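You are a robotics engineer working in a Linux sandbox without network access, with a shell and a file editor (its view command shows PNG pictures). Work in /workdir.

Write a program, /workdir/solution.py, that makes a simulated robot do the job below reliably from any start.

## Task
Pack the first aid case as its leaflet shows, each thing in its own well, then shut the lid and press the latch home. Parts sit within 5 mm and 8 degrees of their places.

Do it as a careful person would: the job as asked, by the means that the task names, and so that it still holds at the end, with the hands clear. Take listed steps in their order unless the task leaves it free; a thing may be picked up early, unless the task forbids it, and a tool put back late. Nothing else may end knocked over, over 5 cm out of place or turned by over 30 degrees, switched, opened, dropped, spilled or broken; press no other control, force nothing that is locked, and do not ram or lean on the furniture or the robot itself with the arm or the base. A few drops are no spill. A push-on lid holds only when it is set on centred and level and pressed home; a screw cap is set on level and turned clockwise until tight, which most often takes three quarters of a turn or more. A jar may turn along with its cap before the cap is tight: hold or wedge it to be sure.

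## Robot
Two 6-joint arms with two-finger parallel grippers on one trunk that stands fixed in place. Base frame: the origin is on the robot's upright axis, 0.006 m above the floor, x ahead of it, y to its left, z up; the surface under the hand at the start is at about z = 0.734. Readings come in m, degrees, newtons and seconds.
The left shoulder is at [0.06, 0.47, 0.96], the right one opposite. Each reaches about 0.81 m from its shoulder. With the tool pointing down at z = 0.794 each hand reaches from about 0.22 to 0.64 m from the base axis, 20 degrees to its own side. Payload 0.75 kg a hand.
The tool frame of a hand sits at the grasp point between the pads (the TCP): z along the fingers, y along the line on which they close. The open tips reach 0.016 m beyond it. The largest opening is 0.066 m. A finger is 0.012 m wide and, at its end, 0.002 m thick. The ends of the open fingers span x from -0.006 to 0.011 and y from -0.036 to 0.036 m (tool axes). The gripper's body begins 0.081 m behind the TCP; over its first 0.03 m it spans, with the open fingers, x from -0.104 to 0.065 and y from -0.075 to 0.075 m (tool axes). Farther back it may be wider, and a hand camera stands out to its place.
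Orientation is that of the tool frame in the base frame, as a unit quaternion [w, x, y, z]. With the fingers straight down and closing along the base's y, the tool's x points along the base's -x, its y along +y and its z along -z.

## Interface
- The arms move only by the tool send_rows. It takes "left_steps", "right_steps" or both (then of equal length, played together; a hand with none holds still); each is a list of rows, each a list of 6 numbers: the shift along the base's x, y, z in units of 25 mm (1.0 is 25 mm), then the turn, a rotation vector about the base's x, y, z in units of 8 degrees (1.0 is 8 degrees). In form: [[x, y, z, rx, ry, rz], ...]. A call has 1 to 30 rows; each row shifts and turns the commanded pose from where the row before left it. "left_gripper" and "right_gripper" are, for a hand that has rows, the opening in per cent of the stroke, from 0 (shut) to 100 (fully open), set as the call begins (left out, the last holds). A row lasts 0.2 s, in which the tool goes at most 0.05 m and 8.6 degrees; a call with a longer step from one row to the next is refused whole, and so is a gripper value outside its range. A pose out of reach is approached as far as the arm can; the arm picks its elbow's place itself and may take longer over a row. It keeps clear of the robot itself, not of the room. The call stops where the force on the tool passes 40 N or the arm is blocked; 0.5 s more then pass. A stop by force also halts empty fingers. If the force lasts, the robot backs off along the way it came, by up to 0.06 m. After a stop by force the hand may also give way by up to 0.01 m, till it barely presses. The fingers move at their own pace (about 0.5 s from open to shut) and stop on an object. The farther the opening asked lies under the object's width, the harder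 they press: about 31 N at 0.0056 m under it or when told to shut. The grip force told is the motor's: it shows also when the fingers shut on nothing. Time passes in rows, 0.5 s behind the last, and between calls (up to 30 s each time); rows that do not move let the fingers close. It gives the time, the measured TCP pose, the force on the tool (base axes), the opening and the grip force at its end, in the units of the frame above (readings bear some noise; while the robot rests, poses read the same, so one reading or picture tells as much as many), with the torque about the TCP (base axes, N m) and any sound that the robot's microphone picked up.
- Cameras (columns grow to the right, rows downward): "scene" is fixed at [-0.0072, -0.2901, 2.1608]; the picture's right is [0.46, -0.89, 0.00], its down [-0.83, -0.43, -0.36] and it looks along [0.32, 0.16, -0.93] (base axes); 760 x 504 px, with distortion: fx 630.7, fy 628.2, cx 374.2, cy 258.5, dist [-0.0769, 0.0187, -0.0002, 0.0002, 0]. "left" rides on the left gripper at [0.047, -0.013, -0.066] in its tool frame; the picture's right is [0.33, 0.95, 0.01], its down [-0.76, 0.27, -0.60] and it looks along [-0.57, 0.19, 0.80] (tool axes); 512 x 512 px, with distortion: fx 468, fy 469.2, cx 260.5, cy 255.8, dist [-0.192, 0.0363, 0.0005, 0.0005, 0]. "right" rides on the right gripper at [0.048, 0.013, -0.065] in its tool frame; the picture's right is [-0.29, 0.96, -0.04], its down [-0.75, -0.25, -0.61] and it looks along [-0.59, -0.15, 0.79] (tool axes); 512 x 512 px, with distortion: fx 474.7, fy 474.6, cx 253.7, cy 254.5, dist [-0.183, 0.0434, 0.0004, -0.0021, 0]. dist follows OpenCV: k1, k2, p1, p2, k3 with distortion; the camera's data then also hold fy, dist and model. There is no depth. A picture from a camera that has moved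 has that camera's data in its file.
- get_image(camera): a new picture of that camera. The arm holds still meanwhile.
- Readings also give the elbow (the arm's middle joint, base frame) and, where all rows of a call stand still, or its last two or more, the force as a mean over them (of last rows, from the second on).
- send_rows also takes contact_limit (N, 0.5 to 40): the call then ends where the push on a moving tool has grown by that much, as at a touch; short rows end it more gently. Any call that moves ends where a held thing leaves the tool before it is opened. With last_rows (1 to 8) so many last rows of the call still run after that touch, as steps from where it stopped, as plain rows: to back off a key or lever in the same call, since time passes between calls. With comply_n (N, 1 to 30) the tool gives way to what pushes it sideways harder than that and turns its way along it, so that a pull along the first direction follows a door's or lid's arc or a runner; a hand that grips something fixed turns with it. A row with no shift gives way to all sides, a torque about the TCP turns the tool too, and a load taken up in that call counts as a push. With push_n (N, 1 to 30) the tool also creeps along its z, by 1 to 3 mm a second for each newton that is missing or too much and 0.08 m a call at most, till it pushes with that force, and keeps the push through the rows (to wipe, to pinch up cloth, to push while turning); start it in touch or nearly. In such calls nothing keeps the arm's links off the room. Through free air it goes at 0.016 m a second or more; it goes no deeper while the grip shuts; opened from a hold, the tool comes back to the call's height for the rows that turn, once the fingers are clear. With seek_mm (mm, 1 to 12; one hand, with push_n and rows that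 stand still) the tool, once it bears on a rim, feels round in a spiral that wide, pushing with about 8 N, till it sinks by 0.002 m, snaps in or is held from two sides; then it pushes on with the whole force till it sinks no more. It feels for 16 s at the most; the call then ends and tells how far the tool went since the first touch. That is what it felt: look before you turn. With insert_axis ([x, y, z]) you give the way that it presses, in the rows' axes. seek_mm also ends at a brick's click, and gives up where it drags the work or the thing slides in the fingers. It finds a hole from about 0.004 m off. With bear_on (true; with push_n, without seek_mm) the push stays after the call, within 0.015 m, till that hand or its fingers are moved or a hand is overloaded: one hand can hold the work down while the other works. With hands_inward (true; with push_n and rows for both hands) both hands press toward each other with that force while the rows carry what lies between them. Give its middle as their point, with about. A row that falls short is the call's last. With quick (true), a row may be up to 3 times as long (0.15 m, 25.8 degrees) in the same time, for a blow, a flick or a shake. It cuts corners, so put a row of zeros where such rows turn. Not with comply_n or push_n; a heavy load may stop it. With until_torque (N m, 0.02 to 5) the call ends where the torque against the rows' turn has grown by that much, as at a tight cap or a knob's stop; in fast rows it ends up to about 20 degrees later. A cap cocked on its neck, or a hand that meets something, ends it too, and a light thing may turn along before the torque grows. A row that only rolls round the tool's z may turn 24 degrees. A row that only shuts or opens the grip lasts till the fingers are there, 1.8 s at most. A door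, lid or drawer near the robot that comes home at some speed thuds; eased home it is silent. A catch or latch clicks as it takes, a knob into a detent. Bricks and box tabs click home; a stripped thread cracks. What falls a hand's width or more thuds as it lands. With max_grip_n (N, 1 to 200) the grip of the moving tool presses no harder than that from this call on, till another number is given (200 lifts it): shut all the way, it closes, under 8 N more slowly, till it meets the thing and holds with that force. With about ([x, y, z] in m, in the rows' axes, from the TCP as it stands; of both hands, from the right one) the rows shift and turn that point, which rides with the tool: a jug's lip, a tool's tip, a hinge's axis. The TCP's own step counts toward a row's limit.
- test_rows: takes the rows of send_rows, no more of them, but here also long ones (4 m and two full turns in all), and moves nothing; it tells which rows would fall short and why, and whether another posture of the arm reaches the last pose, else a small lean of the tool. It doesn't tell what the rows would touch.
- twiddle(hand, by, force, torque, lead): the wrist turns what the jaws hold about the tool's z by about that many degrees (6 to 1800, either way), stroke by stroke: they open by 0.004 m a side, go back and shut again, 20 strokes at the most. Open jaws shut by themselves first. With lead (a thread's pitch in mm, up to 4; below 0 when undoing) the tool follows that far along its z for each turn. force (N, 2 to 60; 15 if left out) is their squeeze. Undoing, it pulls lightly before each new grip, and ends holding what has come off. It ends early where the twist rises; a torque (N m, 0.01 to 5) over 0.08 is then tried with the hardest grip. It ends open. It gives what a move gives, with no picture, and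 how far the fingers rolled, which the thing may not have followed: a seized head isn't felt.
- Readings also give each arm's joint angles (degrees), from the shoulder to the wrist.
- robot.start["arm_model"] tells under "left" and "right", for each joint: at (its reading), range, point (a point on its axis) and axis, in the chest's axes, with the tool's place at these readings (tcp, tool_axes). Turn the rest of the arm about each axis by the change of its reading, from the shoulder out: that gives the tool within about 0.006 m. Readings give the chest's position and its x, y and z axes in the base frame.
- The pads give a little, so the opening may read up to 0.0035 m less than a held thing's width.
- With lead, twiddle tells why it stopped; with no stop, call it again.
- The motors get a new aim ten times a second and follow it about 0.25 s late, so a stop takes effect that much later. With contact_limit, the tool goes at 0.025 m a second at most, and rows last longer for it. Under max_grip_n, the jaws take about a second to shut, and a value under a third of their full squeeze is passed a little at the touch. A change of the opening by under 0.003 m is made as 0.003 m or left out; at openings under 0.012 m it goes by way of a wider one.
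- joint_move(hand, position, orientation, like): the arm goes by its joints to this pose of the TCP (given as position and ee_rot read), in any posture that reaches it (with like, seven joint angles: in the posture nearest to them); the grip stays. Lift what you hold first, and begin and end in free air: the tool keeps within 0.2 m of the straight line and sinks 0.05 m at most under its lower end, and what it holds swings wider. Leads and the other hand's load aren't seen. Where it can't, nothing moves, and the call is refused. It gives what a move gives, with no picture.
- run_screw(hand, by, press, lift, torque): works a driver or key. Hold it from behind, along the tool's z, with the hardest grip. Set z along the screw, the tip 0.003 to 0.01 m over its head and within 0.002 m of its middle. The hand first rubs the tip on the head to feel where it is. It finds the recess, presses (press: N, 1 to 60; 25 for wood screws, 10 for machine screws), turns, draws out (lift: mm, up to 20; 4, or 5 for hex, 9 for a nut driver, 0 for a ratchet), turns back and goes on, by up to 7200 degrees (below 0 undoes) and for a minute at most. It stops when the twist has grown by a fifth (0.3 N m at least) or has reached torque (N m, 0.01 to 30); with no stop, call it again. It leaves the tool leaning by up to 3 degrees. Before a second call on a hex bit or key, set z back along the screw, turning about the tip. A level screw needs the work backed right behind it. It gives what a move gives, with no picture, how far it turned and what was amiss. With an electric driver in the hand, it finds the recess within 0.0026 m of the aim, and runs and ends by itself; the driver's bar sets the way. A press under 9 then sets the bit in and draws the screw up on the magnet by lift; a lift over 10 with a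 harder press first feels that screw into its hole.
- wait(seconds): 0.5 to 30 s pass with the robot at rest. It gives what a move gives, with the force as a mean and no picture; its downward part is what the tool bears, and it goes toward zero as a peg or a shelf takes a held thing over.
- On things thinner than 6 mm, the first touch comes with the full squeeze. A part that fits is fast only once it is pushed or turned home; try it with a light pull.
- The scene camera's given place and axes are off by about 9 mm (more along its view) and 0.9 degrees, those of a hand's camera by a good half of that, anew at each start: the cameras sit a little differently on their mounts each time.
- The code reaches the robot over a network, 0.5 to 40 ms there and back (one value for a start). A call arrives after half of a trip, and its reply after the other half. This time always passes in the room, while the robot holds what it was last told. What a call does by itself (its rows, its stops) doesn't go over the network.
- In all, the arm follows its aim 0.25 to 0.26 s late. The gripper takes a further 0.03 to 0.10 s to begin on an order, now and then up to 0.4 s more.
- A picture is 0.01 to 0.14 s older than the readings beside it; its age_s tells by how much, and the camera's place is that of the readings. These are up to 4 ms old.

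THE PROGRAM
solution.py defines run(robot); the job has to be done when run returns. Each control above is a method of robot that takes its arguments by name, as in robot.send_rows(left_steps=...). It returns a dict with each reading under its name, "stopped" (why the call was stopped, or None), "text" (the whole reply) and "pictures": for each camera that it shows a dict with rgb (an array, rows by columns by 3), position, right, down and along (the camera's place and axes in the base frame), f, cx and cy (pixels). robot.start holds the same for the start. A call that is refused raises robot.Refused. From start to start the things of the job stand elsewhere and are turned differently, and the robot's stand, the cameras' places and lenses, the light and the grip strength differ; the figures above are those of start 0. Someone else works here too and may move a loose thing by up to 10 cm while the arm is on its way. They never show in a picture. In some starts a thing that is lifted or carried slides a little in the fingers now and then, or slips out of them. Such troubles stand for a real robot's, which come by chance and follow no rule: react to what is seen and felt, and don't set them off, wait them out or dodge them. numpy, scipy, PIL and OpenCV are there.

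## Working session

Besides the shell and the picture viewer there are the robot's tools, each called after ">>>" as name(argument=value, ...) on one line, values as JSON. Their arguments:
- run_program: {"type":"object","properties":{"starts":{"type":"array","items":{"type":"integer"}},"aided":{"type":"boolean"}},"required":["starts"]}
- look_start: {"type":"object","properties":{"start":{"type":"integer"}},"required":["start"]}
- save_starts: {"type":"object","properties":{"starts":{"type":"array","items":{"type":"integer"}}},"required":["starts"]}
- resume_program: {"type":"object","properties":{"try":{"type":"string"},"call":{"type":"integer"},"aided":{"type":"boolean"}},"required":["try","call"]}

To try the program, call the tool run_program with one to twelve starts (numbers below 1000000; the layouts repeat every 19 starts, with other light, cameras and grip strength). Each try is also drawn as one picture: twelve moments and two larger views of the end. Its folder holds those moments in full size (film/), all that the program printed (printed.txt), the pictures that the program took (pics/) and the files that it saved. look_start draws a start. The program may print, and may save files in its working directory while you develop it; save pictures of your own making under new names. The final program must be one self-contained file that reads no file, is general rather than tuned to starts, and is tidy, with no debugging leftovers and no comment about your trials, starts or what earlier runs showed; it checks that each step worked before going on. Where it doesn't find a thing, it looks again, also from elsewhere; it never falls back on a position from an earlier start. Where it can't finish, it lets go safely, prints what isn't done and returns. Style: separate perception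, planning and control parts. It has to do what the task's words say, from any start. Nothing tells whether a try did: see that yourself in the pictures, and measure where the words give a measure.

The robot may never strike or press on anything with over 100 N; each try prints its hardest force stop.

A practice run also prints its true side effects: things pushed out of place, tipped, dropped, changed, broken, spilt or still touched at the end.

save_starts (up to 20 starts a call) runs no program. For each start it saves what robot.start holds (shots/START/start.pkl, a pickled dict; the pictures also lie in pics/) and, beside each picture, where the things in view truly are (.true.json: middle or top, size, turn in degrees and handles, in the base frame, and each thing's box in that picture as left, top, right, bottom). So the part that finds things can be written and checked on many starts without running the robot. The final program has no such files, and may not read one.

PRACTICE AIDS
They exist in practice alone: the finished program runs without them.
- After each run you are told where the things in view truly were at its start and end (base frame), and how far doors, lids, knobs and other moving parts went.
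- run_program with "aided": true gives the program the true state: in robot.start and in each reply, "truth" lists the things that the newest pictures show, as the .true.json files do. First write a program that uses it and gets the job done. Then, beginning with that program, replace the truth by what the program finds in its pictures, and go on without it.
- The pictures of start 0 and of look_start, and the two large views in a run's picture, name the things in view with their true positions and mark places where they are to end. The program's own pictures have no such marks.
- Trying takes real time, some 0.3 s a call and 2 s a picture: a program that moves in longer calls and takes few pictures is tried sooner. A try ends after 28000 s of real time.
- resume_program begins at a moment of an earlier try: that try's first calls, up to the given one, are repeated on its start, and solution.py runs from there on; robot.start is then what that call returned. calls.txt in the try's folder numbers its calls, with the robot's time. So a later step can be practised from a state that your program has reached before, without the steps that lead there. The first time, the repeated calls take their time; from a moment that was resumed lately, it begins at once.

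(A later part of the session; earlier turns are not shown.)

```bash
cd /workdir && cat src/55_tasks.py
```

```text
PICK_PLAY = 12 * MM  # how much wider than a thing the jaws open around it
SET_DOWN, SKEWED, SLIDE, HOPELESS = 4.0, 7.0, 7.0, 30.0  # costs, against about 1 for an easy hold


@dataclass
class Move:
    """One pick and place."""
    thing: Thing
    hand: str
    grip: np.ndarray  # the tool's pose in the thing's frame
    held: np.ndarray  # the same once the jaws have squared the thing up
    width: float
    goal: object  # a seat, or a pose on the table
    cost: float
    nudged: tuple = ()  # neighbours that the fingers may push aside


def risk(cost):
    """One hard move is worse than several fairly easy ones."""
    return cost + cost ** 2 / 12


def tool_choices(grasps, symmetry, poses):
    """Pose number, grasp number, tool pose and awkwardness of every hold that points downward."""
    frames = poses[:, None] @ symmetry
    rise, cant = (frames[..., 2, :3] @ grasps.poses[:, :3, axis].T for axis in (2, 1))
    index = pose, twin, grasp = np.nonzero((rise < -0.15) & (np.abs(cant) < 0.4))
    return pose, grasp, frames[pose, twin] @ grasps.poses[grasp], 10 * cant[index] ** 2 + 1 + rise[index]


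class Options:
    """All ways for the hands to hold a thing at some poses; clearances are checked on demand."""

    def __init__(self, motion, obstacles, kind, grasps, hands, poses, costs, plays):
        self.motion, self.obstacles, self.kind, self.poses = motion, obstacles, kind, poses
        pose, grasp, tool, cost = tool_choices(grasps, kind.symmetry, poses)
        parts = []
        for hand in hands:
            wrist = tool[:, :3, 3] - WRIST * tool[:, :3, 2]
            k = np.flatnonzero(np.linalg.norm(wrist - SHOULDER[hand], axis=1) < 0.605)
            q, raised = solve_joints(hand, tool[k]), solve_joints(hand, shift(z=0.045) @ tool[k])
            glance = np.arccos(-tool[k, 2, :3] @ motion.world.mount(hand)[:3, 2])
            total = (np.maximum(motion.strain(hand, q), motion.strain(hand, raised)) + 0.8 * glance ** 2
                     + cost[k] + costs[pose[k]] + grasps.costs[grasp[k]] / 2)
            good = np.isfinite(total) & (np.abs(raised - q).max(1) < 40 * DEG)
            parts.append((k[good], np.full(good.sum(), HANDS.index(hand)), q[good], total[good]))
        k, self.hand, self.q, self.cost = (np.concatenate(column) for column in zip(*parts))
        self.pose, self.tool, self.width = pose[k], tool[k], grasps.widths[grasp[k]]
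        self.hold, self.holds = 2 * grasp[k] + self.hand, 2 * len(grasps.poses)
        self.opening = np.minimum(self.width + plays[self.pose], STROKE)
        self.checked = np.zeros(len(k), bool)

    def check(self, ranking, count=300):
        """Add the cost of clearance to the best-ranked options that lack it."""
        waiting = np.flatnonzero(~self.checked & np.isfinite(ranking))
        picks = waiting[np.argsort(ranking[waiting])[:count + self.checked.sum() // 4]]
        for hand, opening in set(zip(self.hand[picks], self.opening[picks])):
            part = picks[(self.hand[picks] == hand) & (self.opening[picks] == opening)]
            body = Body(self.motion.world, HANDS[hand], opening)
            self.cost[part] += tightness(self.obstacles.clearance(body, self.q[part]))
        self.checked[picks] = True

    def straddle(self, among, pose):
        """Strike off those of these options whose open fingers would come down on the thing at a pose."""
        tips = np.reshape([finger_points(side, STROKE, np.arange(-40, 17, 8)) for side in (-1, 1)], (-1, 3))
        tips, blocks = carry(inverse(pose) @ self.tool[among], tips), self.kind.shape.blocks
        gap = block_distance(tips[:, :, None] - blocks[:, :3], blocks[:, 3:]).min((1, 2), initial=1)
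        self.cost[among] += np.where(gap > 5 * MM, 0, np.inf)

    def usable(self, k):
        """Is there a way out with the thing? If not, the option is struck off."""
        world = self.motion.world
        load = carry(inverse(self.tool[k]) @ self.poses[self.pose[k]], thin_out(self.kind.shape.skin, 150) * world.scale)
        if self.motion.way_out(Body(world, HANDS[self.hand[k]], self.width[k], load), self.obstacles, self.tool[k]) is None:
            self.cost[k] = np.inf
        return np.isfinite(self.cost[k])

    def cheapest(self, among=True):
        for _ in range(60):
            ranking = np.where(among, self.cost, np.inf)
            if not np.isfinite(ranking).any():
                break
            k = ranking.argmin()
            if not self.checked[k]:
                self.check(ranking)
            elif self.usable(k):
                return k
        return None

    def chain(self, starts, goals):
        """First pick, first place and cost of the cheapest moves from one of the starts to a goal."""
        for _ in range(80):
            table = np.full((len(self.poses), self.holds), np.inf)
            np.minimum.at(table, (self.pose, self.hold), self.cost)
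            come, come_holding = self._spread(table, starts)
            go, go_holding = self._spread(table, goals)
            picking = come[self.pose] + self.cost + go_holding[self.hold]
            placing = come_holding[self.hold] + self.cost + go[self.pose]
            ranking = np.minimum(picking, placing)
            if not np.isfinite(ranking).any():
                break
            if not self.checked[ranking < ranking.min() + 1e-6].all():
                self.check(ranking)
                continue
            pick = np.where(starts[self.pose], picking, np.inf).argmin()
            place = np.where((self.hold == self.hold[pick]) & ~starts[self.pose], placing, np.inf).argmin()
            if self.usable(pick) and self.usable(place):
                return pick, place, picking[pick]
        return None

    @staticmethod
    def _spread(table, ends):
        """Least cost between the ends and each pose, and between them and each hold."""
        poses = np.where(ends, 0, np.inf)
        for _ in range(3):
            holds = (poses[:, None] + table).min(0)
            poses = np.minimum(poses, (holds + table).min(1) + SET_DOWN)
        return poses, (poses[:, None] + table).min(0)


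class PackingPlanner:
    """Decides which hand takes which thing how, and where it puts it."""

    def __init__(self, world, motion):
        self.world, self.motion = world, motion

    def options(self, kind, obstacles, poses, costs=0.0, plays=PICK_PLAY):
        grasps = Grasps(scaled(kind.grasps.poses, self.world.scale), kind.grasps.widths * self.world.scale, kind.grasps.costs)
        blank = np.zeros(len(poses))
        return Options(self.motion, obstacles, kind, grasps, HANDS, np.array(poses), costs + blank, plays + blank)

    def releases(self, goal):
        """The poses at which a thing may be let go for a goal, with their costs and plays."""
        if not isinstance(goal, Seat):
            poses = goal.reshape(-1, 4, 4)
            return poses, np.zeros(len(poses)), np.full(len(poses), PICK_PLAY)
        poses, costs = goal.releases()
        return self.world.holder_pose(goal) @ scaled(poses, self.world.scale), costs, np.full(len(costs), goal.kind.release)

    def spots(self, thing, obstacles, rests, margin=0.012):
        """Free poses for a thing on the table, within reach of either hand or of both."""
        world, kind = self.world, thing.kind
        grid = np.mgrid[-0.31:0.2:0.015, -0.55:0.5:0.015, 0:1].reshape(3, -1).T
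        places = carry(shift(z=world.table) @ world.desk, grid)
        low, high = (obstacles.room(places + height * Z) for height in (0.02, 0.11))
        low = np.minimum(low, DESK[0] + grid[:, 0] + 0.01) - np.sort(kind.shape.half)[1]
        free = np.where(low > margin, np.minimum(low, 0.06) / 0.06 + np.minimum(high, 0.12) / 0.24, -np.inf)
        spans = [np.linalg.norm((places - SHOULDER[hand])[:, :2], axis=1) for hand in HANDS]
        left, right = (np.maximum(np.abs(span - 0.42) - 0.12, 0) ** 2 / 0.12 ** 2 for span in spans)
        chosen = []
        for stretch, count in ((left + right, 5), (left + 0.04 * right, 2), (right + 0.04 * left, 2)):
            for _ in range(count):
                chosen.append(places[np.argmax(free - stretch)])
                free[np.linalg.norm(places - chosen[-1], axis=1) < 0.05] = -np.inf
        poses = []
        for rest in rests:
            turns = [0] if kind.round and rest[2, 2] > 0.5 else range(0, 360 if kind is TRAY else 180, 30)
            poses += [shift(*place) @ turn(2, a * DEG) @ scaled(rest, world.scale) for place in chosen for a in turns]
        points = world.points(thing, np.array(poses), 40)
        on_desk = np.all(np.abs(carry(inverse(world.desk), points)[..., :2]) < DESK - 0.015, (1, 2))
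        return np.array(poses)[on_desk & (obstacles.room(points).min(1) > margin)]

    def skews(self, thing):
        """Poses into which the closing jaws would turn a thing that they can't meet squarely."""
        kind, here = thing.kind, self.world.pose(thing)
        upright, top = abs(here[2, 2]) > 0.7, shift(z=kind.shape.half[2] - 0.01)
        if kind is TRAY or (kind.round and upright):
            return []
        return [shift(*here[:3, 3]) @ turn(2, spin * DEG) @ scaled(here, 0) @ top @ turn(1, lean * DEG) @ inverse(top)
                for spin in (0, -25, 25) for lean in (0, -22, 22)[:1 + 2 * upright]][1:]

    def _move(self, thing, skews, stops, goals, seat=None, nudged=()):
        """The first move of the best chain, by way of any stops, to one of the goals."""
        poses, costs, plays = goals
        here = self.world.pose(thing)
        role = np.repeat(range(4), (1, len(skews), len(stops), len(poses)))
        options = self.options(thing.kind, Obstacles.around(self.world, [thing, *nudged]), [here, *skews, *stops, *poses],
                               np.r_[np.where(role == 1, SKEWED, 0)[role < 3], costs],
                               np.r_[np.where(role == 1, STROKE, PICK_PLAY)[role < 3], plays])
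        options.straddle(role[options.pose] == 1, here)
        found = options.chain(role < 2, role == 3)
        if found is None:
            return None
        pick, place, cost = found
        start, end = options.pose[[pick, place]]
        return Move(thing, HANDS[options.hand[pick]], *inverse(options.poses[[0, start]]) @ options.tool[pick],
                    options.width[pick], seat if seat and role[end] == 3 else options.poses[end], cost, nudged)

    def towards(self, thing, seat, nudged=()):
        """The next move that brings a thing nearer to its seat, or None."""
        move = self._move(thing, [], [], self.releases(seat), seat, nudged)
        for rests, enough in ((thing.kind.rests[:1], 12), (thing.kind.rests, HOPELESS)):
            if move and move.cost < enough:
                break
            stops = self.spots(thing, Obstacles.around(self.world, [thing]), rests)
            move = self._move(thing, self.skews(thing), stops, self.releases(seat), seat, nudged) or move
        return move

    def aside(self, thing, reserved):
        """A move of a thing to a spot away from the reserved shapes, where it can be taken up again."""
        obstacles = Obstacles.around(self.world, [thing], extra=reserved)
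        poses = self.spots(thing, obstacles, thing.kind.rests[:1], 0.033)
        if not len(poses):
            return None
        later, costs = self.options(thing.kind, obstacles, poses), np.full(len(poses), np.inf)
        later.check(later.cost + self.motion.random.uniform(0, 3, len(later.cost)), 3000)
        far = int(self.world.pose(self.world.first(CASE))[1, 3] > 0)
        np.minimum.at(costs, later.pose[later.checked], (later.cost + (later.hand == far))[later.checked])
        return self._move(thing, self.skews(thing), [], (poses, costs, np.full(len(poses), PICK_PLAY)))

    def pairs(self):
        """The empty seats of the leaflet's first unfinished step, each with the things that fit it."""
        world = self.world
        step = next(step for step in STEPS if not all(world.filled(seat) for seat in step))
        return {seat: [thing for thing in world.all(seat.kind) if not thing.seat] for seat in step if not world.filled(seat)}

    def packing_move(self):
        for seat, things in self.pairs().items():
            moves = [move for thing in things if (move := self.towards(thing, seat))]
            if moves:
                return min(moves, key=lambda move: move.cost)
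        return None

    def freeing_move(self):
        """A move that frees a hemmed-in thing from its neighbour, or None."""
        world = self.world
        for seat, things in self.pairs().items():
            for thing in things:
                gaps = {other: np.linalg.norm(world.points(thing)[:, None] - world.points(other), axis=-1).min()
                        for other in world.things if other is not thing and other.kind is not CASE and not other.seat}
                near = sorted(gaps, key=gaps.get)[:3]
                for count, other in enumerate(near, 1):
                    move = self.towards(thing, seat, near[:count])
                    if move:
                        reserved = [(HAND, world.pose(thing) @ move.grip, 1)]
                        move = self.aside(other, reserved) or (move if gaps[other] < 0.02 else None)
                    if move:
                        return move
        return None

    def placing(self, thing, width, goal):
        """Where to let go of a held thing, given how it sits in the hand; None if it can't be done."""
        grasp = Grasps(inverse(self.world.in_hand(thing))[None], np.array([width]), np.zeros(1))
        options = Options(self.motion, Obstacles.around(self.world), thing.kind, grasp, [thing.holder], *self.releases(goal))
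        k = options.cheapest()
        return None if k is None else options.tool[k] @ self.world.in_hand(thing)


class CasePlanner:
    """Decides whether the case should be slid to where its wells and the things are easier to reach."""

    def __init__(self, world, packing):
        self.world, self.packing = world, packing
        self.wrists, self.facing = {}, None

    def _wrists(self, seat):
        """Places of the wrist in the case's frame from which a seat can be filled, with their costs."""
        if seat not in self.wrists:
            world, grasps = self.world, seat.kind.grasps
            grasps = Grasps(scaled(grasps.poses, world.scale), grasps.widths * world.scale, grasps.costs)
            poses, costs, _ = self.packing.releases(seat)
            placed = [(CASE.shape, world.within(CASE, np.eye(4)))] + world.covers()
            placed += [(other.kind.shape, world.seat_pose(other)) for other in SEATS[:SEATS.index(seat)]]
            obstacles = Obstacles(world, [(shape, pose, world.scale) for shape, pose in placed])
            _, grasp, tool, _ = tool_choices(grasps, seat.kind.symmetry, np.array(seat.kind.rests[:1]))
            picking = np.full(len(grasps.poses), np.inf)
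            np.minimum.at(picking, grasp, (np.arccos(np.minimum(-tool[:, 2, 2], 1)) / (45 * DEG)) ** 4)
            pose, grasp, tool, cost = tool_choices(grasps, seat.kind.symmetry, poses)
            cost = cost + costs[pose] + grasps.costs[grasp] + picking[grasp]
            some = np.argsort(cost + self.packing.motion.random.uniform(0, 25, len(cost)))[:7000]
            tool, cost, widths = tool[some], cost[some], grasps.widths[grasp[some]]
            for width in np.unique(widths):
                body = Body(world, "left", width + seat.kind.release, limbs=False)
                cost[widths == width] += tightness(obstacles.clearance(body, tool[widths == width, None]))
            order = np.argsort(cost)[:np.isfinite(cost).sum()]
            wrists = (inverse(placed[0][1]) @ tool[order] @ shift(z=-WRIST))[:, :3, 3]
            keep = np.unique(np.round(wrists / 0.02), axis=0, return_index=True)[1]
            self.wrists[seat] = wrists[keep], cost[order][keep]
        return self.wrists[seat]

    def _placing_costs(self, thing, seat, poses):
        """Roughly what it would cost to fill a seat with the case at each of the poses."""
        wrists, costs = self._wrists(seat)
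        best = np.full(len(poses), HOPELESS)
        for hand in HANDS:
            span = np.linalg.norm(carry(poses, wrists) + 0.03 * Z - SHOULDER[hand], axis=-1)
            cost = (costs + np.exp(np.minimum(span - 0.588, 0.1) / 0.008)).min(1, initial=HOPELESS)
            fetch = np.linalg.norm((self.world.pose(thing)[:3, 3] - SHOULDER[hand])[:2])
            best = np.minimum(best, cost + SET_DOWN * np.clip((fetch - 0.62) / 0.1, 0, 1))
        return best

    def _picking_costs(self, thing, gone, bulk, shifts):
        """What it would cost to take up a thing after each of the case's shifts."""
        world, skews = self.world, self.packing.skews(thing)
        options = self.packing.options(thing.kind, Obstacles.around(world, gone), [world.pose(thing), *skews],
                                       np.r_[0, [SKEWED] * len(skews)])
        options.check(options.cost, 1500)
        order = np.argsort(options.cost)
        order = order[options.checked[order] & np.isfinite(options.cost[order])]
        order = order[np.sort(np.unique(np.round(options.q[order] / (15 * DEG)), axis=0, return_index=True)[1])]
        best = np.full(len(shifts), HOPELESS)
        for k in np.r_[order[:20], thin_out(order[20:], 40)]:
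            hand, worse = HANDS[options.hand[k]], best > options.cost[k] + 0.5
            gap = bulk.clearance(Body(world, hand, options.opening[k]), inverse(shifts[worse, None]) @ link_frames(hand, options.q[k]))
            best[worse] = np.minimum(best[worse], options.cost[k] + tightness(gap - 4 * MM))
        return best

    def _shapes(self):
        world = self.world
        return [(shape, pose, world.scale) for shape, pose in [(CASE_BULK, world.within(CASE, np.eye(4)))] + world.covers()]

    def _ways(self):
        """Slides that keep the case on the table and off the walls, with their costs; the first is none."""
        world, here = self.world, self.world.within(CASE, np.eye(4))
        self.facing = heading(here[:3, 0]) if self.facing is None else self.facing
        dx, dy, spin = np.c_[np.zeros(3), np.mgrid[-0.22:0.09:0.02, -0.24:0.25:0.02, -24:25:12].reshape(3, -1)]
        spin = np.r_[0, wrap(self.facing + spin[1:] * DEG - heading(here[:3, 0]))]
        steps = np.c_[np.c_[dx, dy, 0 * dx] @ here[:3, :3], 0 * dx, 0 * dx, spin]
        ways = here @ to_pose(np.linspace(0, 1, 7)[:, None] * steps[:, None]) @ inverse(here)
        outline = np.vstack([carry(pose, thin_out(shape.skin, 60) * scale) for shape, pose, scale in self._shapes()])
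        fixed = Obstacles.around(world, world.things)
        free = [k for k, way in enumerate(ways) if np.linalg.norm(steps[k]) > 0.015
                and fixed.room(carry(way[2::2], outline)).min() > 0.025
                and carry(inverse(world.desk) @ way[-1], outline[:60])[:, 0].min() > 0.02 - DESK[0]]
        return ways[[0] + free], np.r_[0, (SLIDE + 15 * np.hypot(dx, dy) + 0.06 * np.abs(spin) / DEG)[free]]

    def _estimates(self, ways, urgent):
        """Roughly what packing would cost after each slide, and which things must first make room."""
        world, total, blocking, helps = self.world, 0, {}, not urgent
        bulk, goals = Obstacles(world, self._shapes()), ways[:, -1] @ world.within(CASE, np.eye(4))
        gone = [thing for thing in world.things if thing.kind is CASE or thing.seat]
        for seat in (seat for seat in SEATS if not world.filled(seat)):
            thing = next(thing for thing in world.all(seat.kind) if thing not in gone)
            gone.append(thing)
            points = world.points(thing, most=30)
            gaps = np.array([bulk.distances(carry(inverse(way), points))[..., len(ROOM.blocks):].min((1, 2)) for way in ways])
            picking = self._picking_costs(thing, gone + world.all(seat.kind), bulk, ways[:, -1])
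            picking[(gaps < np.minimum(gaps[:, :1] - 3 * MM, [0.012] * 6 + [0.03])).any(1)] = np.inf
            clearing = picking[0] + SET_DOWN if picking[0] < HOPELESS else np.inf
            blocking[thing], picking = picking > clearing, np.minimum(picking, clearing)
            placing = self._placing_costs(thing, seat, goals)
            total = total + risk(np.minimum(picking + placing, np.maximum(picking, HOPELESS)))
            helps = helps | ((seat in urgent) & (np.maximum(picking, placing) < HOPELESS))
        return np.where(helps, total, np.inf), blocking

    def _rehearse(self, way, blockers, urgent, limit):
        """The cost of all packing that is left, planned in full, and the moves that make the slide."""
        world, case, moves = self.world, self.world.first(CASE), []
        reserved = [(shape, step @ pose, scale) for shape, pose, scale in self._shapes() for step in way[2::2]]
        for thing in blockers + [case] * (not np.allclose(way[-1], np.eye(4))):
            moves.append(self._slide(case, way[::3] @ world.pose(case)) if thing is case else self.packing.aside(thing, reserved))
            if not moves[-1]:
                return np.inf, []
            world.put(thing, moves[-1].goal, np.zeros(6))
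        total = np.inf if urgent and not self.packing.packing_move() else sum(risk(move.cost) for move in moves)
        for seat in SEATS:
            if total < limit and not world.filled(seat):
                alike = [thing for thing in world.all(seat.kind) if not thing.seat]
                move = next(filter(None, (self.packing.towards(thing, seat, alike) for thing in alike)), None)
                thing, total = (move.thing, total + risk(move.cost)) if move else (alike[0], total + risk(HOPELESS))
                world.put(thing, world.seat_pose(seat), np.zeros(6), world.first(seat.holder))
                thing.seat = seat
        return total, moves

    def moves(self, urgent=()):
        """Moves that clear the way and slide the case; none if it is best left where it is.

        One of the urgent seats must be within reach afterwards.
        """
        ways, efforts = self._ways()
        estimates, blocking = self._estimates(ways, urgent)
        corners = carry(ways[:, -1] @ self.world.within(CASE, np.eye(4)), np.array([0.13 * X, -0.13 * X]))
        least, best = np.inf, []
        for attempt in range(25):
            k = (estimates + efforts).argmin()
            if estimates[k] == np.inf or (attempt >= 6 and least < estimates[k] + 10 * attempt):
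                break
            with self.world.supposing():
                blockers = [thing for thing in blocking if blocking[thing][k]]
                cost, moves = self._rehearse(ways[k], blockers, urgent, least - efforts[k])
            if cost + efforts[k] < least:
                least, best = cost + efforts[k], moves
            similar = np.linalg.norm(corners - corners[k], axis=-1).max(1) < 0.035 + 0.02 * (cost == np.inf)
            estimates[1:][similar[1:]] = estimates[k] = np.inf
        return best

    def _slide(self, case, poses):
        """The hold by which one hand can slide the case through the poses."""
        options = self.packing.options(CASE, Obstacles.around(self.world), poses)
        options.check(np.where(options.pose == 0, options.cost, np.inf), 2000)
        options.obstacles = Obstacles.around(self.world, [thing for thing in self.world.things if thing is case or thing.seat])
        options.check(options.cost, 2000)
        table = np.full((len(poses), options.holds), np.inf)
        table[options.pose, options.hold] = options.cost
        ranking = np.where(options.pose == 0, table.sum(0)[options.hold], np.inf)
        if not np.isfinite(ranking).any():
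            return None
        k = ranking.argmin()
        grip = inverse(poses[0]) @ options.tool[k]
        return Move(case, HANDS[options.hand[k]], grip, grip, options.width[k], poses[-1], ranking[k])
```

```bash
cd /workdir && cat src/70_job.py
```

```text
PARKED = np.array([14, -20, 85, 0, 110, 0]) * DEG
ON_TABLE, IN_GRIP, TUMBLED = doubt(4, 4, 0.4, 0.3, 0.3, 6), doubt(1.5, 0.6, 1.5, 2, 3, 2), doubt(5, 5, 5, 10, 10, 10)


class Hands:
    """Moves the two arms about and looks at things with them."""

    def __init__(self, robot, world, motion, eyes):
        self.world, self.motion, self.eyes = world, motion, eyes
        self.arms = {hand: Arm(robot, world, hand) for hand in HANDS}

    def grip(self, hand, opening, squeeze=None):
        return self.arms[hand].grip(opening, squeeze)

    def slide(self, hand, tool, pace=0.02, **options):
        self.arms[hand].follow([self.motion.line(hand, self.world.tool(hand), tool)], pace, **options)

    def settle(self, hand, tool, within):
        """Go to a pose and correct what the joints' friction leaves over."""
        for _ in range(4):
            miss = self.world.tool(hand)[:3, 3] - tool[:3, 3]
            if np.linalg.norm(miss * [1, 1, 0.4]) < within:
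                break
            self.slide(hand, tool, 0.01, learning=0.6)

    def go(self, hand, q):
        route = self.motion.route(hand, q)
        if route is None:
            raise Setback("no free way for the arm")
        self.arms[hand].follow([via[None] for via in route])

    def way_out(self, hand, tool, without=(), least=0.03):
        obstacles = Obstacles.around(self.world, without)
        pose = self.motion.way_out(Body.now(self.world, hand), obstacles, tool, least)
        if pose is None:
            raise Setback("no room for the hand")
        return pose

    def withdraw(self, hand, without=()):
        tool = self.world.tool(hand)
        try:
            pose = self.way_out(hand, tool, without)
        except Setback:
            pose = shift(*0.1 * unit(Z - tool[:3, 2])) @ tool
        self.slide(hand, pose, 0.012)

    def park(self, hand):
        if travel(self.world.joints(hand), PARKED * MIRROR[hand]) > 0.05:
            self.go(hand, PARKED * MIRROR[hand])

    def rise(self, hand):
        """Go straight up as far as there is room, to pass over whatever may stand near, and park."""
        world = self.world
        tools = shift(z=np.arange(0, world.table + 0.16 - world.tool(hand)[2, 3], 0.01)) @ world.tool(hand)
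        q = solve_joints(hand, tools)
        gap = Obstacles.around(world, arm=other_hand(hand)).clearance(Body.now(world, hand), q)
        clear = (gap >= np.minimum(gap[:1], 0.01)) & np.isfinite(self.motion.strain(hand, q)) & (travel(q, q[:1]) < 0.35)
        if clear[:3].sum() == 3:
            self.slide(hand, tools[np.logical_and.accumulate(clear)][-1])
        self.park(hand)

    def look_at(self, hand, points, distance, least=0.0, **preferences):
        """A view of the points from a good place, or None if the hand can get to none."""
        if not self.world.load(hand) and self.world.stances[hand].opening < STROKE - 4 * MM:
            self.grip(hand, STROKE)
        for q, share in self.motion.viewpoints(hand, points, distance, **preferences)[:5]:
            if share > least and self.motion.route(hand, q):
                self.go(hand, q)
                return self.eyes.take(hand)
        return None


class Survey:
    """Finds out where everything is, and how the arms err."""

    def __init__(self, world, hands, eyes):
        self.world, self.hands, self.eyes, self.finder = world, hands, eyes, Finder(world, eyes)

    def begin(self):
        world, views = self.world, []
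        for hand in HANDS:
            self.hands.slide(hand, shift(z=max(1.15 - world.tool(hand)[2, 3], 0.01)) @ world.tool(hand))
        for hand in HANDS:
            self.hands.park(hand)
        area = np.mgrid[0.27:0.8:0.035, -0.78:0.6:0.035, 0:1].reshape(3, -1).T + (world.table + 0.015) * Z
        for view in self.sweep(area, views, 0.45, 14):
            if self.finder.things([CASE], [view], doubt(10, 10, 0.3, 0.1, 0.1, 5)):
                break
        else:
            raise Setback("the case is nowhere to be seen")
        world.loosen(world.first(CASE), doubt(40, 40, 0, 0, 0, 6))
        self.eyes.confirm(view, world.first(CASE))
        for hand in (view.hand, other_hand(view.hand)):
            views += self.calibrate(hand)
        list(self.sweep(area, views, 0.45, 8))
        self.finder.desk(views)
        self.finder.leaflet(views)
        world.unknown = 0.125
        self.search(views)
        world.unknown = 0.0

    def calibrate(self, hand):
        """Look at the case with the wrist turned in many ways."""
        case, views, good = self.world.first(CASE), [], 0
        for roll in (0, 70, 140, -70, -140, -30, 30, 100, -100):
            near = np.array([45, 0, 70, 0, 90, roll]) * DEG * MIRROR[hand]
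            view = self.hands.look_at(hand, self.world.points(case), 0.38, near=near, effort=1.0)
            if view:
                views.append(view)
                good += bool(self.eyes.confirm(view, case))
            if good == 5:
                break
        self.hands.park(hand)
        return views

    def sweep(self, area, views, distance, most):
        """Adds views, and yields them, till nearly all free points of the area are seen twice."""
        world = self.world
        if world.first(CASE):
            local = carry(scaled(inverse(world.within(CASE, np.eye(4))), 1), area)
            area = area[(block_distance(local - CASE_BULK.middle, CASE_BULK.blocks[0, 3:]) > 0.01) | (local[:, 2] > 0.04)]
        seen = sum((self.eyes.in_sight(view, area) for view in views), np.zeros(len(area)))
        for _ in range(most):
            wanted = np.vstack([area[seen < 2], area[seen < 1]])
            if len(wanted) < 0.03 * len(area) + 1:
                break
            left = wanted[:, 1] > -0.03
            hand = HANDS[int(left.mean() < 0.5)]
            self.hands.park(other_hand(hand))
            view = self.hands.look_at(hand, wanted[left == (hand == "left")], distance, effort=0.05)
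            if view:
                views.append(view)
                seen += self.eyes.in_sight(view, area)
                yield view

    def search(self, views):
        """Find all that is missing on the table, and make sure of each thing by a closer look."""
        world = self.world
        area = carry(shift(z=world.table + 0.015) @ world.desk, np.mgrid[-0.33:0.25:0.03, -0.58:0.59:0.03, 0:1].reshape(3, -1).T)
        behind = carry(inverse(world.leaflet[1]), area)
        area = area[(behind[:, 2] > 0) | (np.abs(behind[:, 1]) > world.leaflet[0].half[1])]
        for distance in (0.4, 0.33, 0.28, 0.28):
            self.make_sure(self.finder.things(world.missing(), views, ON_TABLE))
            if not world.missing():
                return
            views = list(self.sweep(area, [], distance, 10))
        raise Setback("not found: " + ", ".join(kind.name for kind in world.missing()), 10)

    def find_again(self, thing):
        """Look for a thing around where it was, then in the case, then everywhere."""
        world, kind = self.world, thing.kind
        place, contents = world.pose(thing)[:3, 3] * [1, 1, 0], world.contents(thing)
        world.things = [other for other in world.things if other is not thing and other not in contents]
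        around = np.mgrid[-0.12:0.13:0.03, -0.12:0.13:0.03, 0:1].reshape(3, -1).T
        around = around[np.linalg.norm(around, axis=1) < 0.135] + place + (world.table + 0.015) * Z
        for hand in HANDS:
            self.hands.rise(hand)
        world.unknown = 0.3 if kind is CASE else 0.125
        self.make_sure(self.finder.things([kind], list(self.sweep(around, [], 0.32, 4)), ON_TABLE))
        if kind in world.missing() and kind is not CASE:
            inside = carry(world.within(CASE, np.eye(4)), np.mgrid[-0.11:0.12:0.02, -0.06:0.07:0.02, 0.07:0.12:0.04].reshape(3, -1).T)
            self.make_sure(self.finder.things([kind], list(self.sweep(inside, [], 0.28, 3)), TUMBLED, True))
            for found, seat in itertools.product(world.all(kind), SEATS):
                if seat.kind is kind and not found.seat and seat.takes(world.pose(found), world.seat_pose(seat)):
                    world.put(found, world.pose(found), doubt(*seat.play), world.first(seat.holder))
                    found.seat = seat
        for other in contents:
            other.holder = world.first(kind) if other.holder is thing else other.holder
        world.things += contents * bool(world.first(kind))
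        if not world.first(CASE):
            raise Setback("the case is nowhere to be seen")
        self.search([])
        world.unknown = 0.0

    def make_sure(self, things):
        world, waiting = self.world, sorted(things, key=lambda thing: self.world.pose(thing)[1, 3])
        doubted = []
        while waiting:
            first = waiting[0]
            place = world.pose(first)[:3, 3]
            group = [thing for thing in waiting if np.linalg.norm(world.pose(thing)[:3, 3] - place) < 0.15 and first not in doubted]
            hand = HANDS[int(place[1] < 0)]
            self.hands.park(other_hand(hand))
            view = self.hands.look_at(hand, np.vstack([world.points(thing, most=20) for thing in group + [first]]), 0.26)
            if view:
                self.eyes.confirm(view, world.first(CASE))
                waiting = [thing for thing in waiting if not self.eyes.certain(view, thing)]
            if first in waiting and first in doubted:
                waiting.remove(first)
                world.things.remove(first)
            doubted.append(first)


class Packer:
    """Carries out single moves of things."""

    def __init__(self, world, hands, eyes, planner):
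        self.world, self.hands, self.eyes, self.planner = world, hands, eyes, planner
        self.widths = dict.fromkeys(HANDS, 0.0)  # of what each hand gripped last

    def review(self, view, thing):
        """Check the case and the loose things in a view; tells whether `thing` is where it should be."""
        world = self.world
        others = [other for other in world.things if other is not thing and (other.holder is None or other.kind is TRAY)]
        for other in others:
            self.eyes.confirm(view, other)
        return self.eyes.confirm(view, thing)

    def seize(self, move):
        world, hands, hand, thing = self.world, self.hands, move.hand, move.thing
        hands.park(other_hand(hand))
        planned = world.pose(thing)
        world.loosen(thing, doubt(2, 2, 0, 0, 0, 2))
        view = hands.look_at(hand, world.points(thing), 0.13 + 1.5 * thing.kind.shape.reach,
                             near=solve_joints(hand, planned @ move.grip), effort=1.0, slant=(0, 60))
        if view and self.review(view, thing) is False:
            raise lost(thing)
        obstacles = Obstacles.around(world, [thing, *move.nudged] if move.width > 0.01 else [])
        plays = np.array([24, 18, 12] if move.width > 0.01 and not move.nudged else [12]) * MM
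        plays = plays if np.allclose(move.grip, move.held) else np.array([STROKE])
        hands.grip(hand, hands.motion.opening(hand, obstacles, world.pose(thing) @ move.grip, move.width + plays))
        entry = hands.way_out(hand, world.pose(thing) @ move.grip, move.nudged, 0.04)
        hands.go(hand, solve_joints(hand, entry))
        back = unit(entry[:3, 3] - (world.pose(thing) @ move.grip)[:3, 3])
        hands.slide(hand, shift(*0.025 * back) @ world.pose(thing) @ move.grip, 0.012, learning=0.7)
        if self.review(self.eyes.take(hand), thing) is False:
            raise lost(thing)
        hands.settle(hand, world.pose(thing) @ move.grip, 1.3 * MM)
        self.widths[hand] = move.width
        for bite in thing.kind.bites:
            width = hands.grip(hand, move.width - bite, thing.kind.squeeze)
            if hands.arms[hand].presses(0.25):
                break
        self.widths[hand] = max(width, move.width)
        if not max(move.width - 16 * MM, MM) < width < move.width + 8 * MM:
            raise Setback(f"the grip on the {thing.kind.name} failed")

    def pick(self, move):
        world, hand, thing = self.world, move.hand, move.thing
        self.seize(move)
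        slip = to_step(inverse(world.tool(hand)) @ world.pose(thing) @ move.held) * [1, 0, 1, 0, 1, 0]
        world.put(thing, world.tool(hand) @ to_pose(slip) @ inverse(move.held), IN_GRIP, hand)
        thing.seat = None

    def slide_case(self, move):
        world, hands, hand, case = self.world, self.hands, move.hand, move.thing
        self.seize(move)
        grip, before = inverse(world.pose(case)) @ world.tool(hand), world.pose(case)
        try:
            hands.slide(hand, shift(z=-MM) @ move.goal @ shift(z=(before - move.goal)[2, 3]) @ grip, 0.008, learning=0.0)
        finally:
            hands.grip(hand, move.width + PICK_PLAY)
            step = to_step(inverse(before) @ world.tool(hand) @ inverse(grip)) * [1, 1, 0, 0, 0, 1]
            world.put(case, before @ to_pose(step), doubt(7, 7, 0.3, 0.1, 0.1, 7))
        hands.withdraw(hand)

    def inspect_load(self, hand):
        """Measure how the held thing sits in the fingers; tells how far it has shifted."""
        world, arm, thing = self.world, self.hands.arms[hand], self.world.load(hand)
        before, view = world.in_hand(thing), self.eyes.take(hand)
        for spread in (doubt(0.7, 0.2, 0.7, 0.4, 1.5, 0.4), doubt(5, 0.5, 5, 1.5, 8, 1.5)):
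            world.loosen(thing, spread)
            if seen := self.review(view, thing):
                break
        if not arm.holds() or not (seen or arm.presses(0.7)):
            world.put(thing, world.pose(thing), ON_TABLE)
            raise lost(thing)
        return offset(thing.kind, before, world.in_hand(thing))

    def witness(self, hand, seat):
        """Let the other hand look at the held thing, if the holding hand's own camera can't place it."""
        world, thing, other = self.world, self.world.load(hand), other_hand(hand)
        foot = inverse(world.pose(thing))[:3, :3] @ Z * -seat.kind.rests[seat.rest][2, 3]
        spread = world.uncertainty(lambda state: carry(inverse(world.pose(world.first(seat.holder), state)) @ world.pose(thing, state), foot[None])[:, 0, :2])
        if np.sqrt(np.trace(spread)) > 0.7 * MM:
            points = np.vstack([world.points(thing, most=50), world.points(world.first(CASE), most=15)])
            view = self.hands.look_at(other, points, 0.22, 0.1, slant=(25, 75), rises=(-0.05, 0.0, 0.05), effort=0.05)
            if view:
                self.review(view, thing)

    def place(self, move):
        world, hands, hand, thing, goal = self.world, self.hands, move.hand, move.thing, move.goal
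        seat = goal if isinstance(goal, Seat) else None

        def holder():
            return world.holder_pose(seat) if seat else shift(z=world.table)

        def aim(lift):
            return shift(z=lift) @ holder() @ target @ inverse(world.in_hand(thing))

        hands.withdraw(hand, move.nudged)
        self.inspect_load(hand)
        for attempt in range(5):
            pose = self.planner.placing(thing, move.width, goal)
            if pose is None:
                raise Setback(f"the {thing.kind.name} sits badly in the fingers")
            target, lift = inverse(holder()) @ pose, 0.012
            if seat:
                bottom = world.points(thing, world.seat_pose(seat))[:, 2].min()
                lift = max(bottom + seat.depth * MM * world.scale - world.points(thing, pose)[:, 2].min() + 0.006, 0.0)
            hands.park(other_hand(hand))
            hands.go(hand, solve_joints(hand, hands.way_out(hand, aim(lift), least=0.02)))
            if self.inspect_load(hand) > 3 * MM and attempt < 2:
                continue
            entry = world.tool(hand)[:3, 3] - aim(lift)[:3, 3]
            for part in (0.8, 0.3, 0.0)[int(np.linalg.norm(entry) < 0.05):]:
                hands.slide(hand, shift(*part * entry * [part, part, 1]) @ aim(lift), 0.012, learning=0.7)
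            if seat:
                self.inspect_load(hand)
                self.witness(hand, seat)
                hands.settle(hand, aim(lift), 0.8 * MM)
            if self.lower(hand, aim, lift):
                break
            hands.slide(hand, aim(lift), 0.01)
            hands.park(other_hand(hand))
            hands.withdraw(hand)
        else:
            raise Setback(f"the {thing.kind.name} won't go in")
        self.let_go(move, seat)

    def lower(self, hand, aim, lift):
        """Lower the held thing by stages; tells whether it went all the way."""
        height = (lift - 0.02) * (lift > 0.028)
        self.hands.slide(hand, aim(height), 0.006, learning=0.0)
        self.inspect_load(hand)
        if self.world.tool(hand)[2, 3] - aim(height)[2, 3] > max(0.4 * (lift - height), 5 * MM):
            return False
        if height:
            self.hands.slide(hand, aim(0.0), 0.008, learning=0.0)
        return True

    def let_go(self, move, seat):
        world, hands, hand, thing = self.world, self.hands, move.hand, move.thing
        pose = world.pose(thing)
        obstacles, openings = Obstacles.around(world), move.width + thing.kind.release + np.array([11, 7, 3, 0]) * MM
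        opening = hands.grip(hand, hands.motion.opening(hand, obstacles, world.tool(hand), openings))
        ideal = (world.seat_pose(seat) if seat else move.goal) @ thing.kind.symmetry
        ideal = ideal[np.argmin(np.linalg.norm(ideal - pose, axis=(1, 2)))]
        world.put(thing, ideal, doubt(2.5, 2.5, 2.5, 3, 3, 3) if seat else ON_TABLE, seat and world.first(seat.holder))
        if opening < move.width + 3 * MM:
            hands.slide(hand, shift(z=0.01) @ world.tool(hand), 0.006, learning=0.0)
            hands.grip(hand, hands.motion.opening(hand, obstacles, world.tool(hand), openings + 4 * MM))
        hands.park(other_hand(hand))
        hands.withdraw(hand, [thing])

    def verify(self, move):
        thing = move.thing
        for _ in range(2):
            view = self.hands.look_at(move.hand, self.world.points(thing), 0.15 + 1.5 * thing.kind.shape.reach)
            if view and self.review(view, thing):
                return
        raise lost(thing)

    def verify_seat(self, hand, thing, seat):
        """Weigh, in one view or more, whether the thing sits in its seat or askew."""
        world, views = self.world, []
        ideal = scaled(seat.pose, world.scale)
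        for _ in range(3):
            view = self.hands.look_at(hand, world.points(thing), 0.14 + 1.5 * thing.kind.shape.reach, slant=(10, 45),
                                      unlike=[world.camera(view)[:3, 3] for view in views])
            if not view:
                break
            views.append(view)
            self.review(view, thing.holder)
            seated, _ = self.eyes.suppose(views, thing, ideal, doubt(*seat.play))
            free, pose = self.eyes.suppose(views, thing, ideal, doubt(4, 4, 5, 5, 5, 5))
            close = seat.takes(pose, ideal)
            if seated > 0.27 and seated > free * (0.8 if close or len(views) > 1 else 1):
                world.put(thing, world.seat_pose(seat), doubt(*seat.play), thing.holder)
                self.eyes.confirm(view, thing)
                thing.seat = seat
                return
        if not views or free < (0.25 if close else 0.35):
            raise lost(thing)
        world.put(thing, world.holder_pose(seat) @ pose, doubt(1, 1, 1, 1, 1, 1), thing.holder)
        if not close:
            raise Setback(f"the {thing.kind.name} sits askew")
        thing.seat = seat

    def free(self, hand):
        """After a setback: put down what the hand holds, and bring it out into the open."""
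        world, hands, thing = self.world, self.hands, self.world.load(hand)
        width = self.widths[hand]
        if thing:
            self.inspect_load(hand)
            for rests in (thing.kind.rests[:1], thing.kind.rests):
                spots = self.planner.spots(thing, Obstacles.around(world), rests)
                goal = self.planner.placing(thing, width, spots) if len(spots) else None
                if goal is not None:
                    move = Move(thing, hand, None, None, width, goal, 0.0)
                    self.place(move)
                    return self.verify(move)
            raise Setback(f"there is no place to put the {thing.kind.name} down")
        astray = [thing for thing in world.things if thing.astray and thing.kind is not CASE]
        obstacles = Obstacles.around(world, astray)
        if hands.arms[hand].gripped is not None:
            hands.grip(hand, hands.motion.opening(hand, obstacles, world.tool(hand), width + np.array([16, 12, 8]) * MM))
        if obstacles.clearance(Body.now(world, hand), world.joints(hand)[None])[0] < 0.015:
            hands.withdraw(hand, astray)

    def carry_out(self, move):
        if move.thing.kind is CASE:
            self.slide_case(move)
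        else:
            self.pick(move)
            self.place(move)
        if isinstance(move.goal, Seat):
            self.verify_seat(move.hand, move.thing, move.goal)
        else:
            self.verify(move)
```

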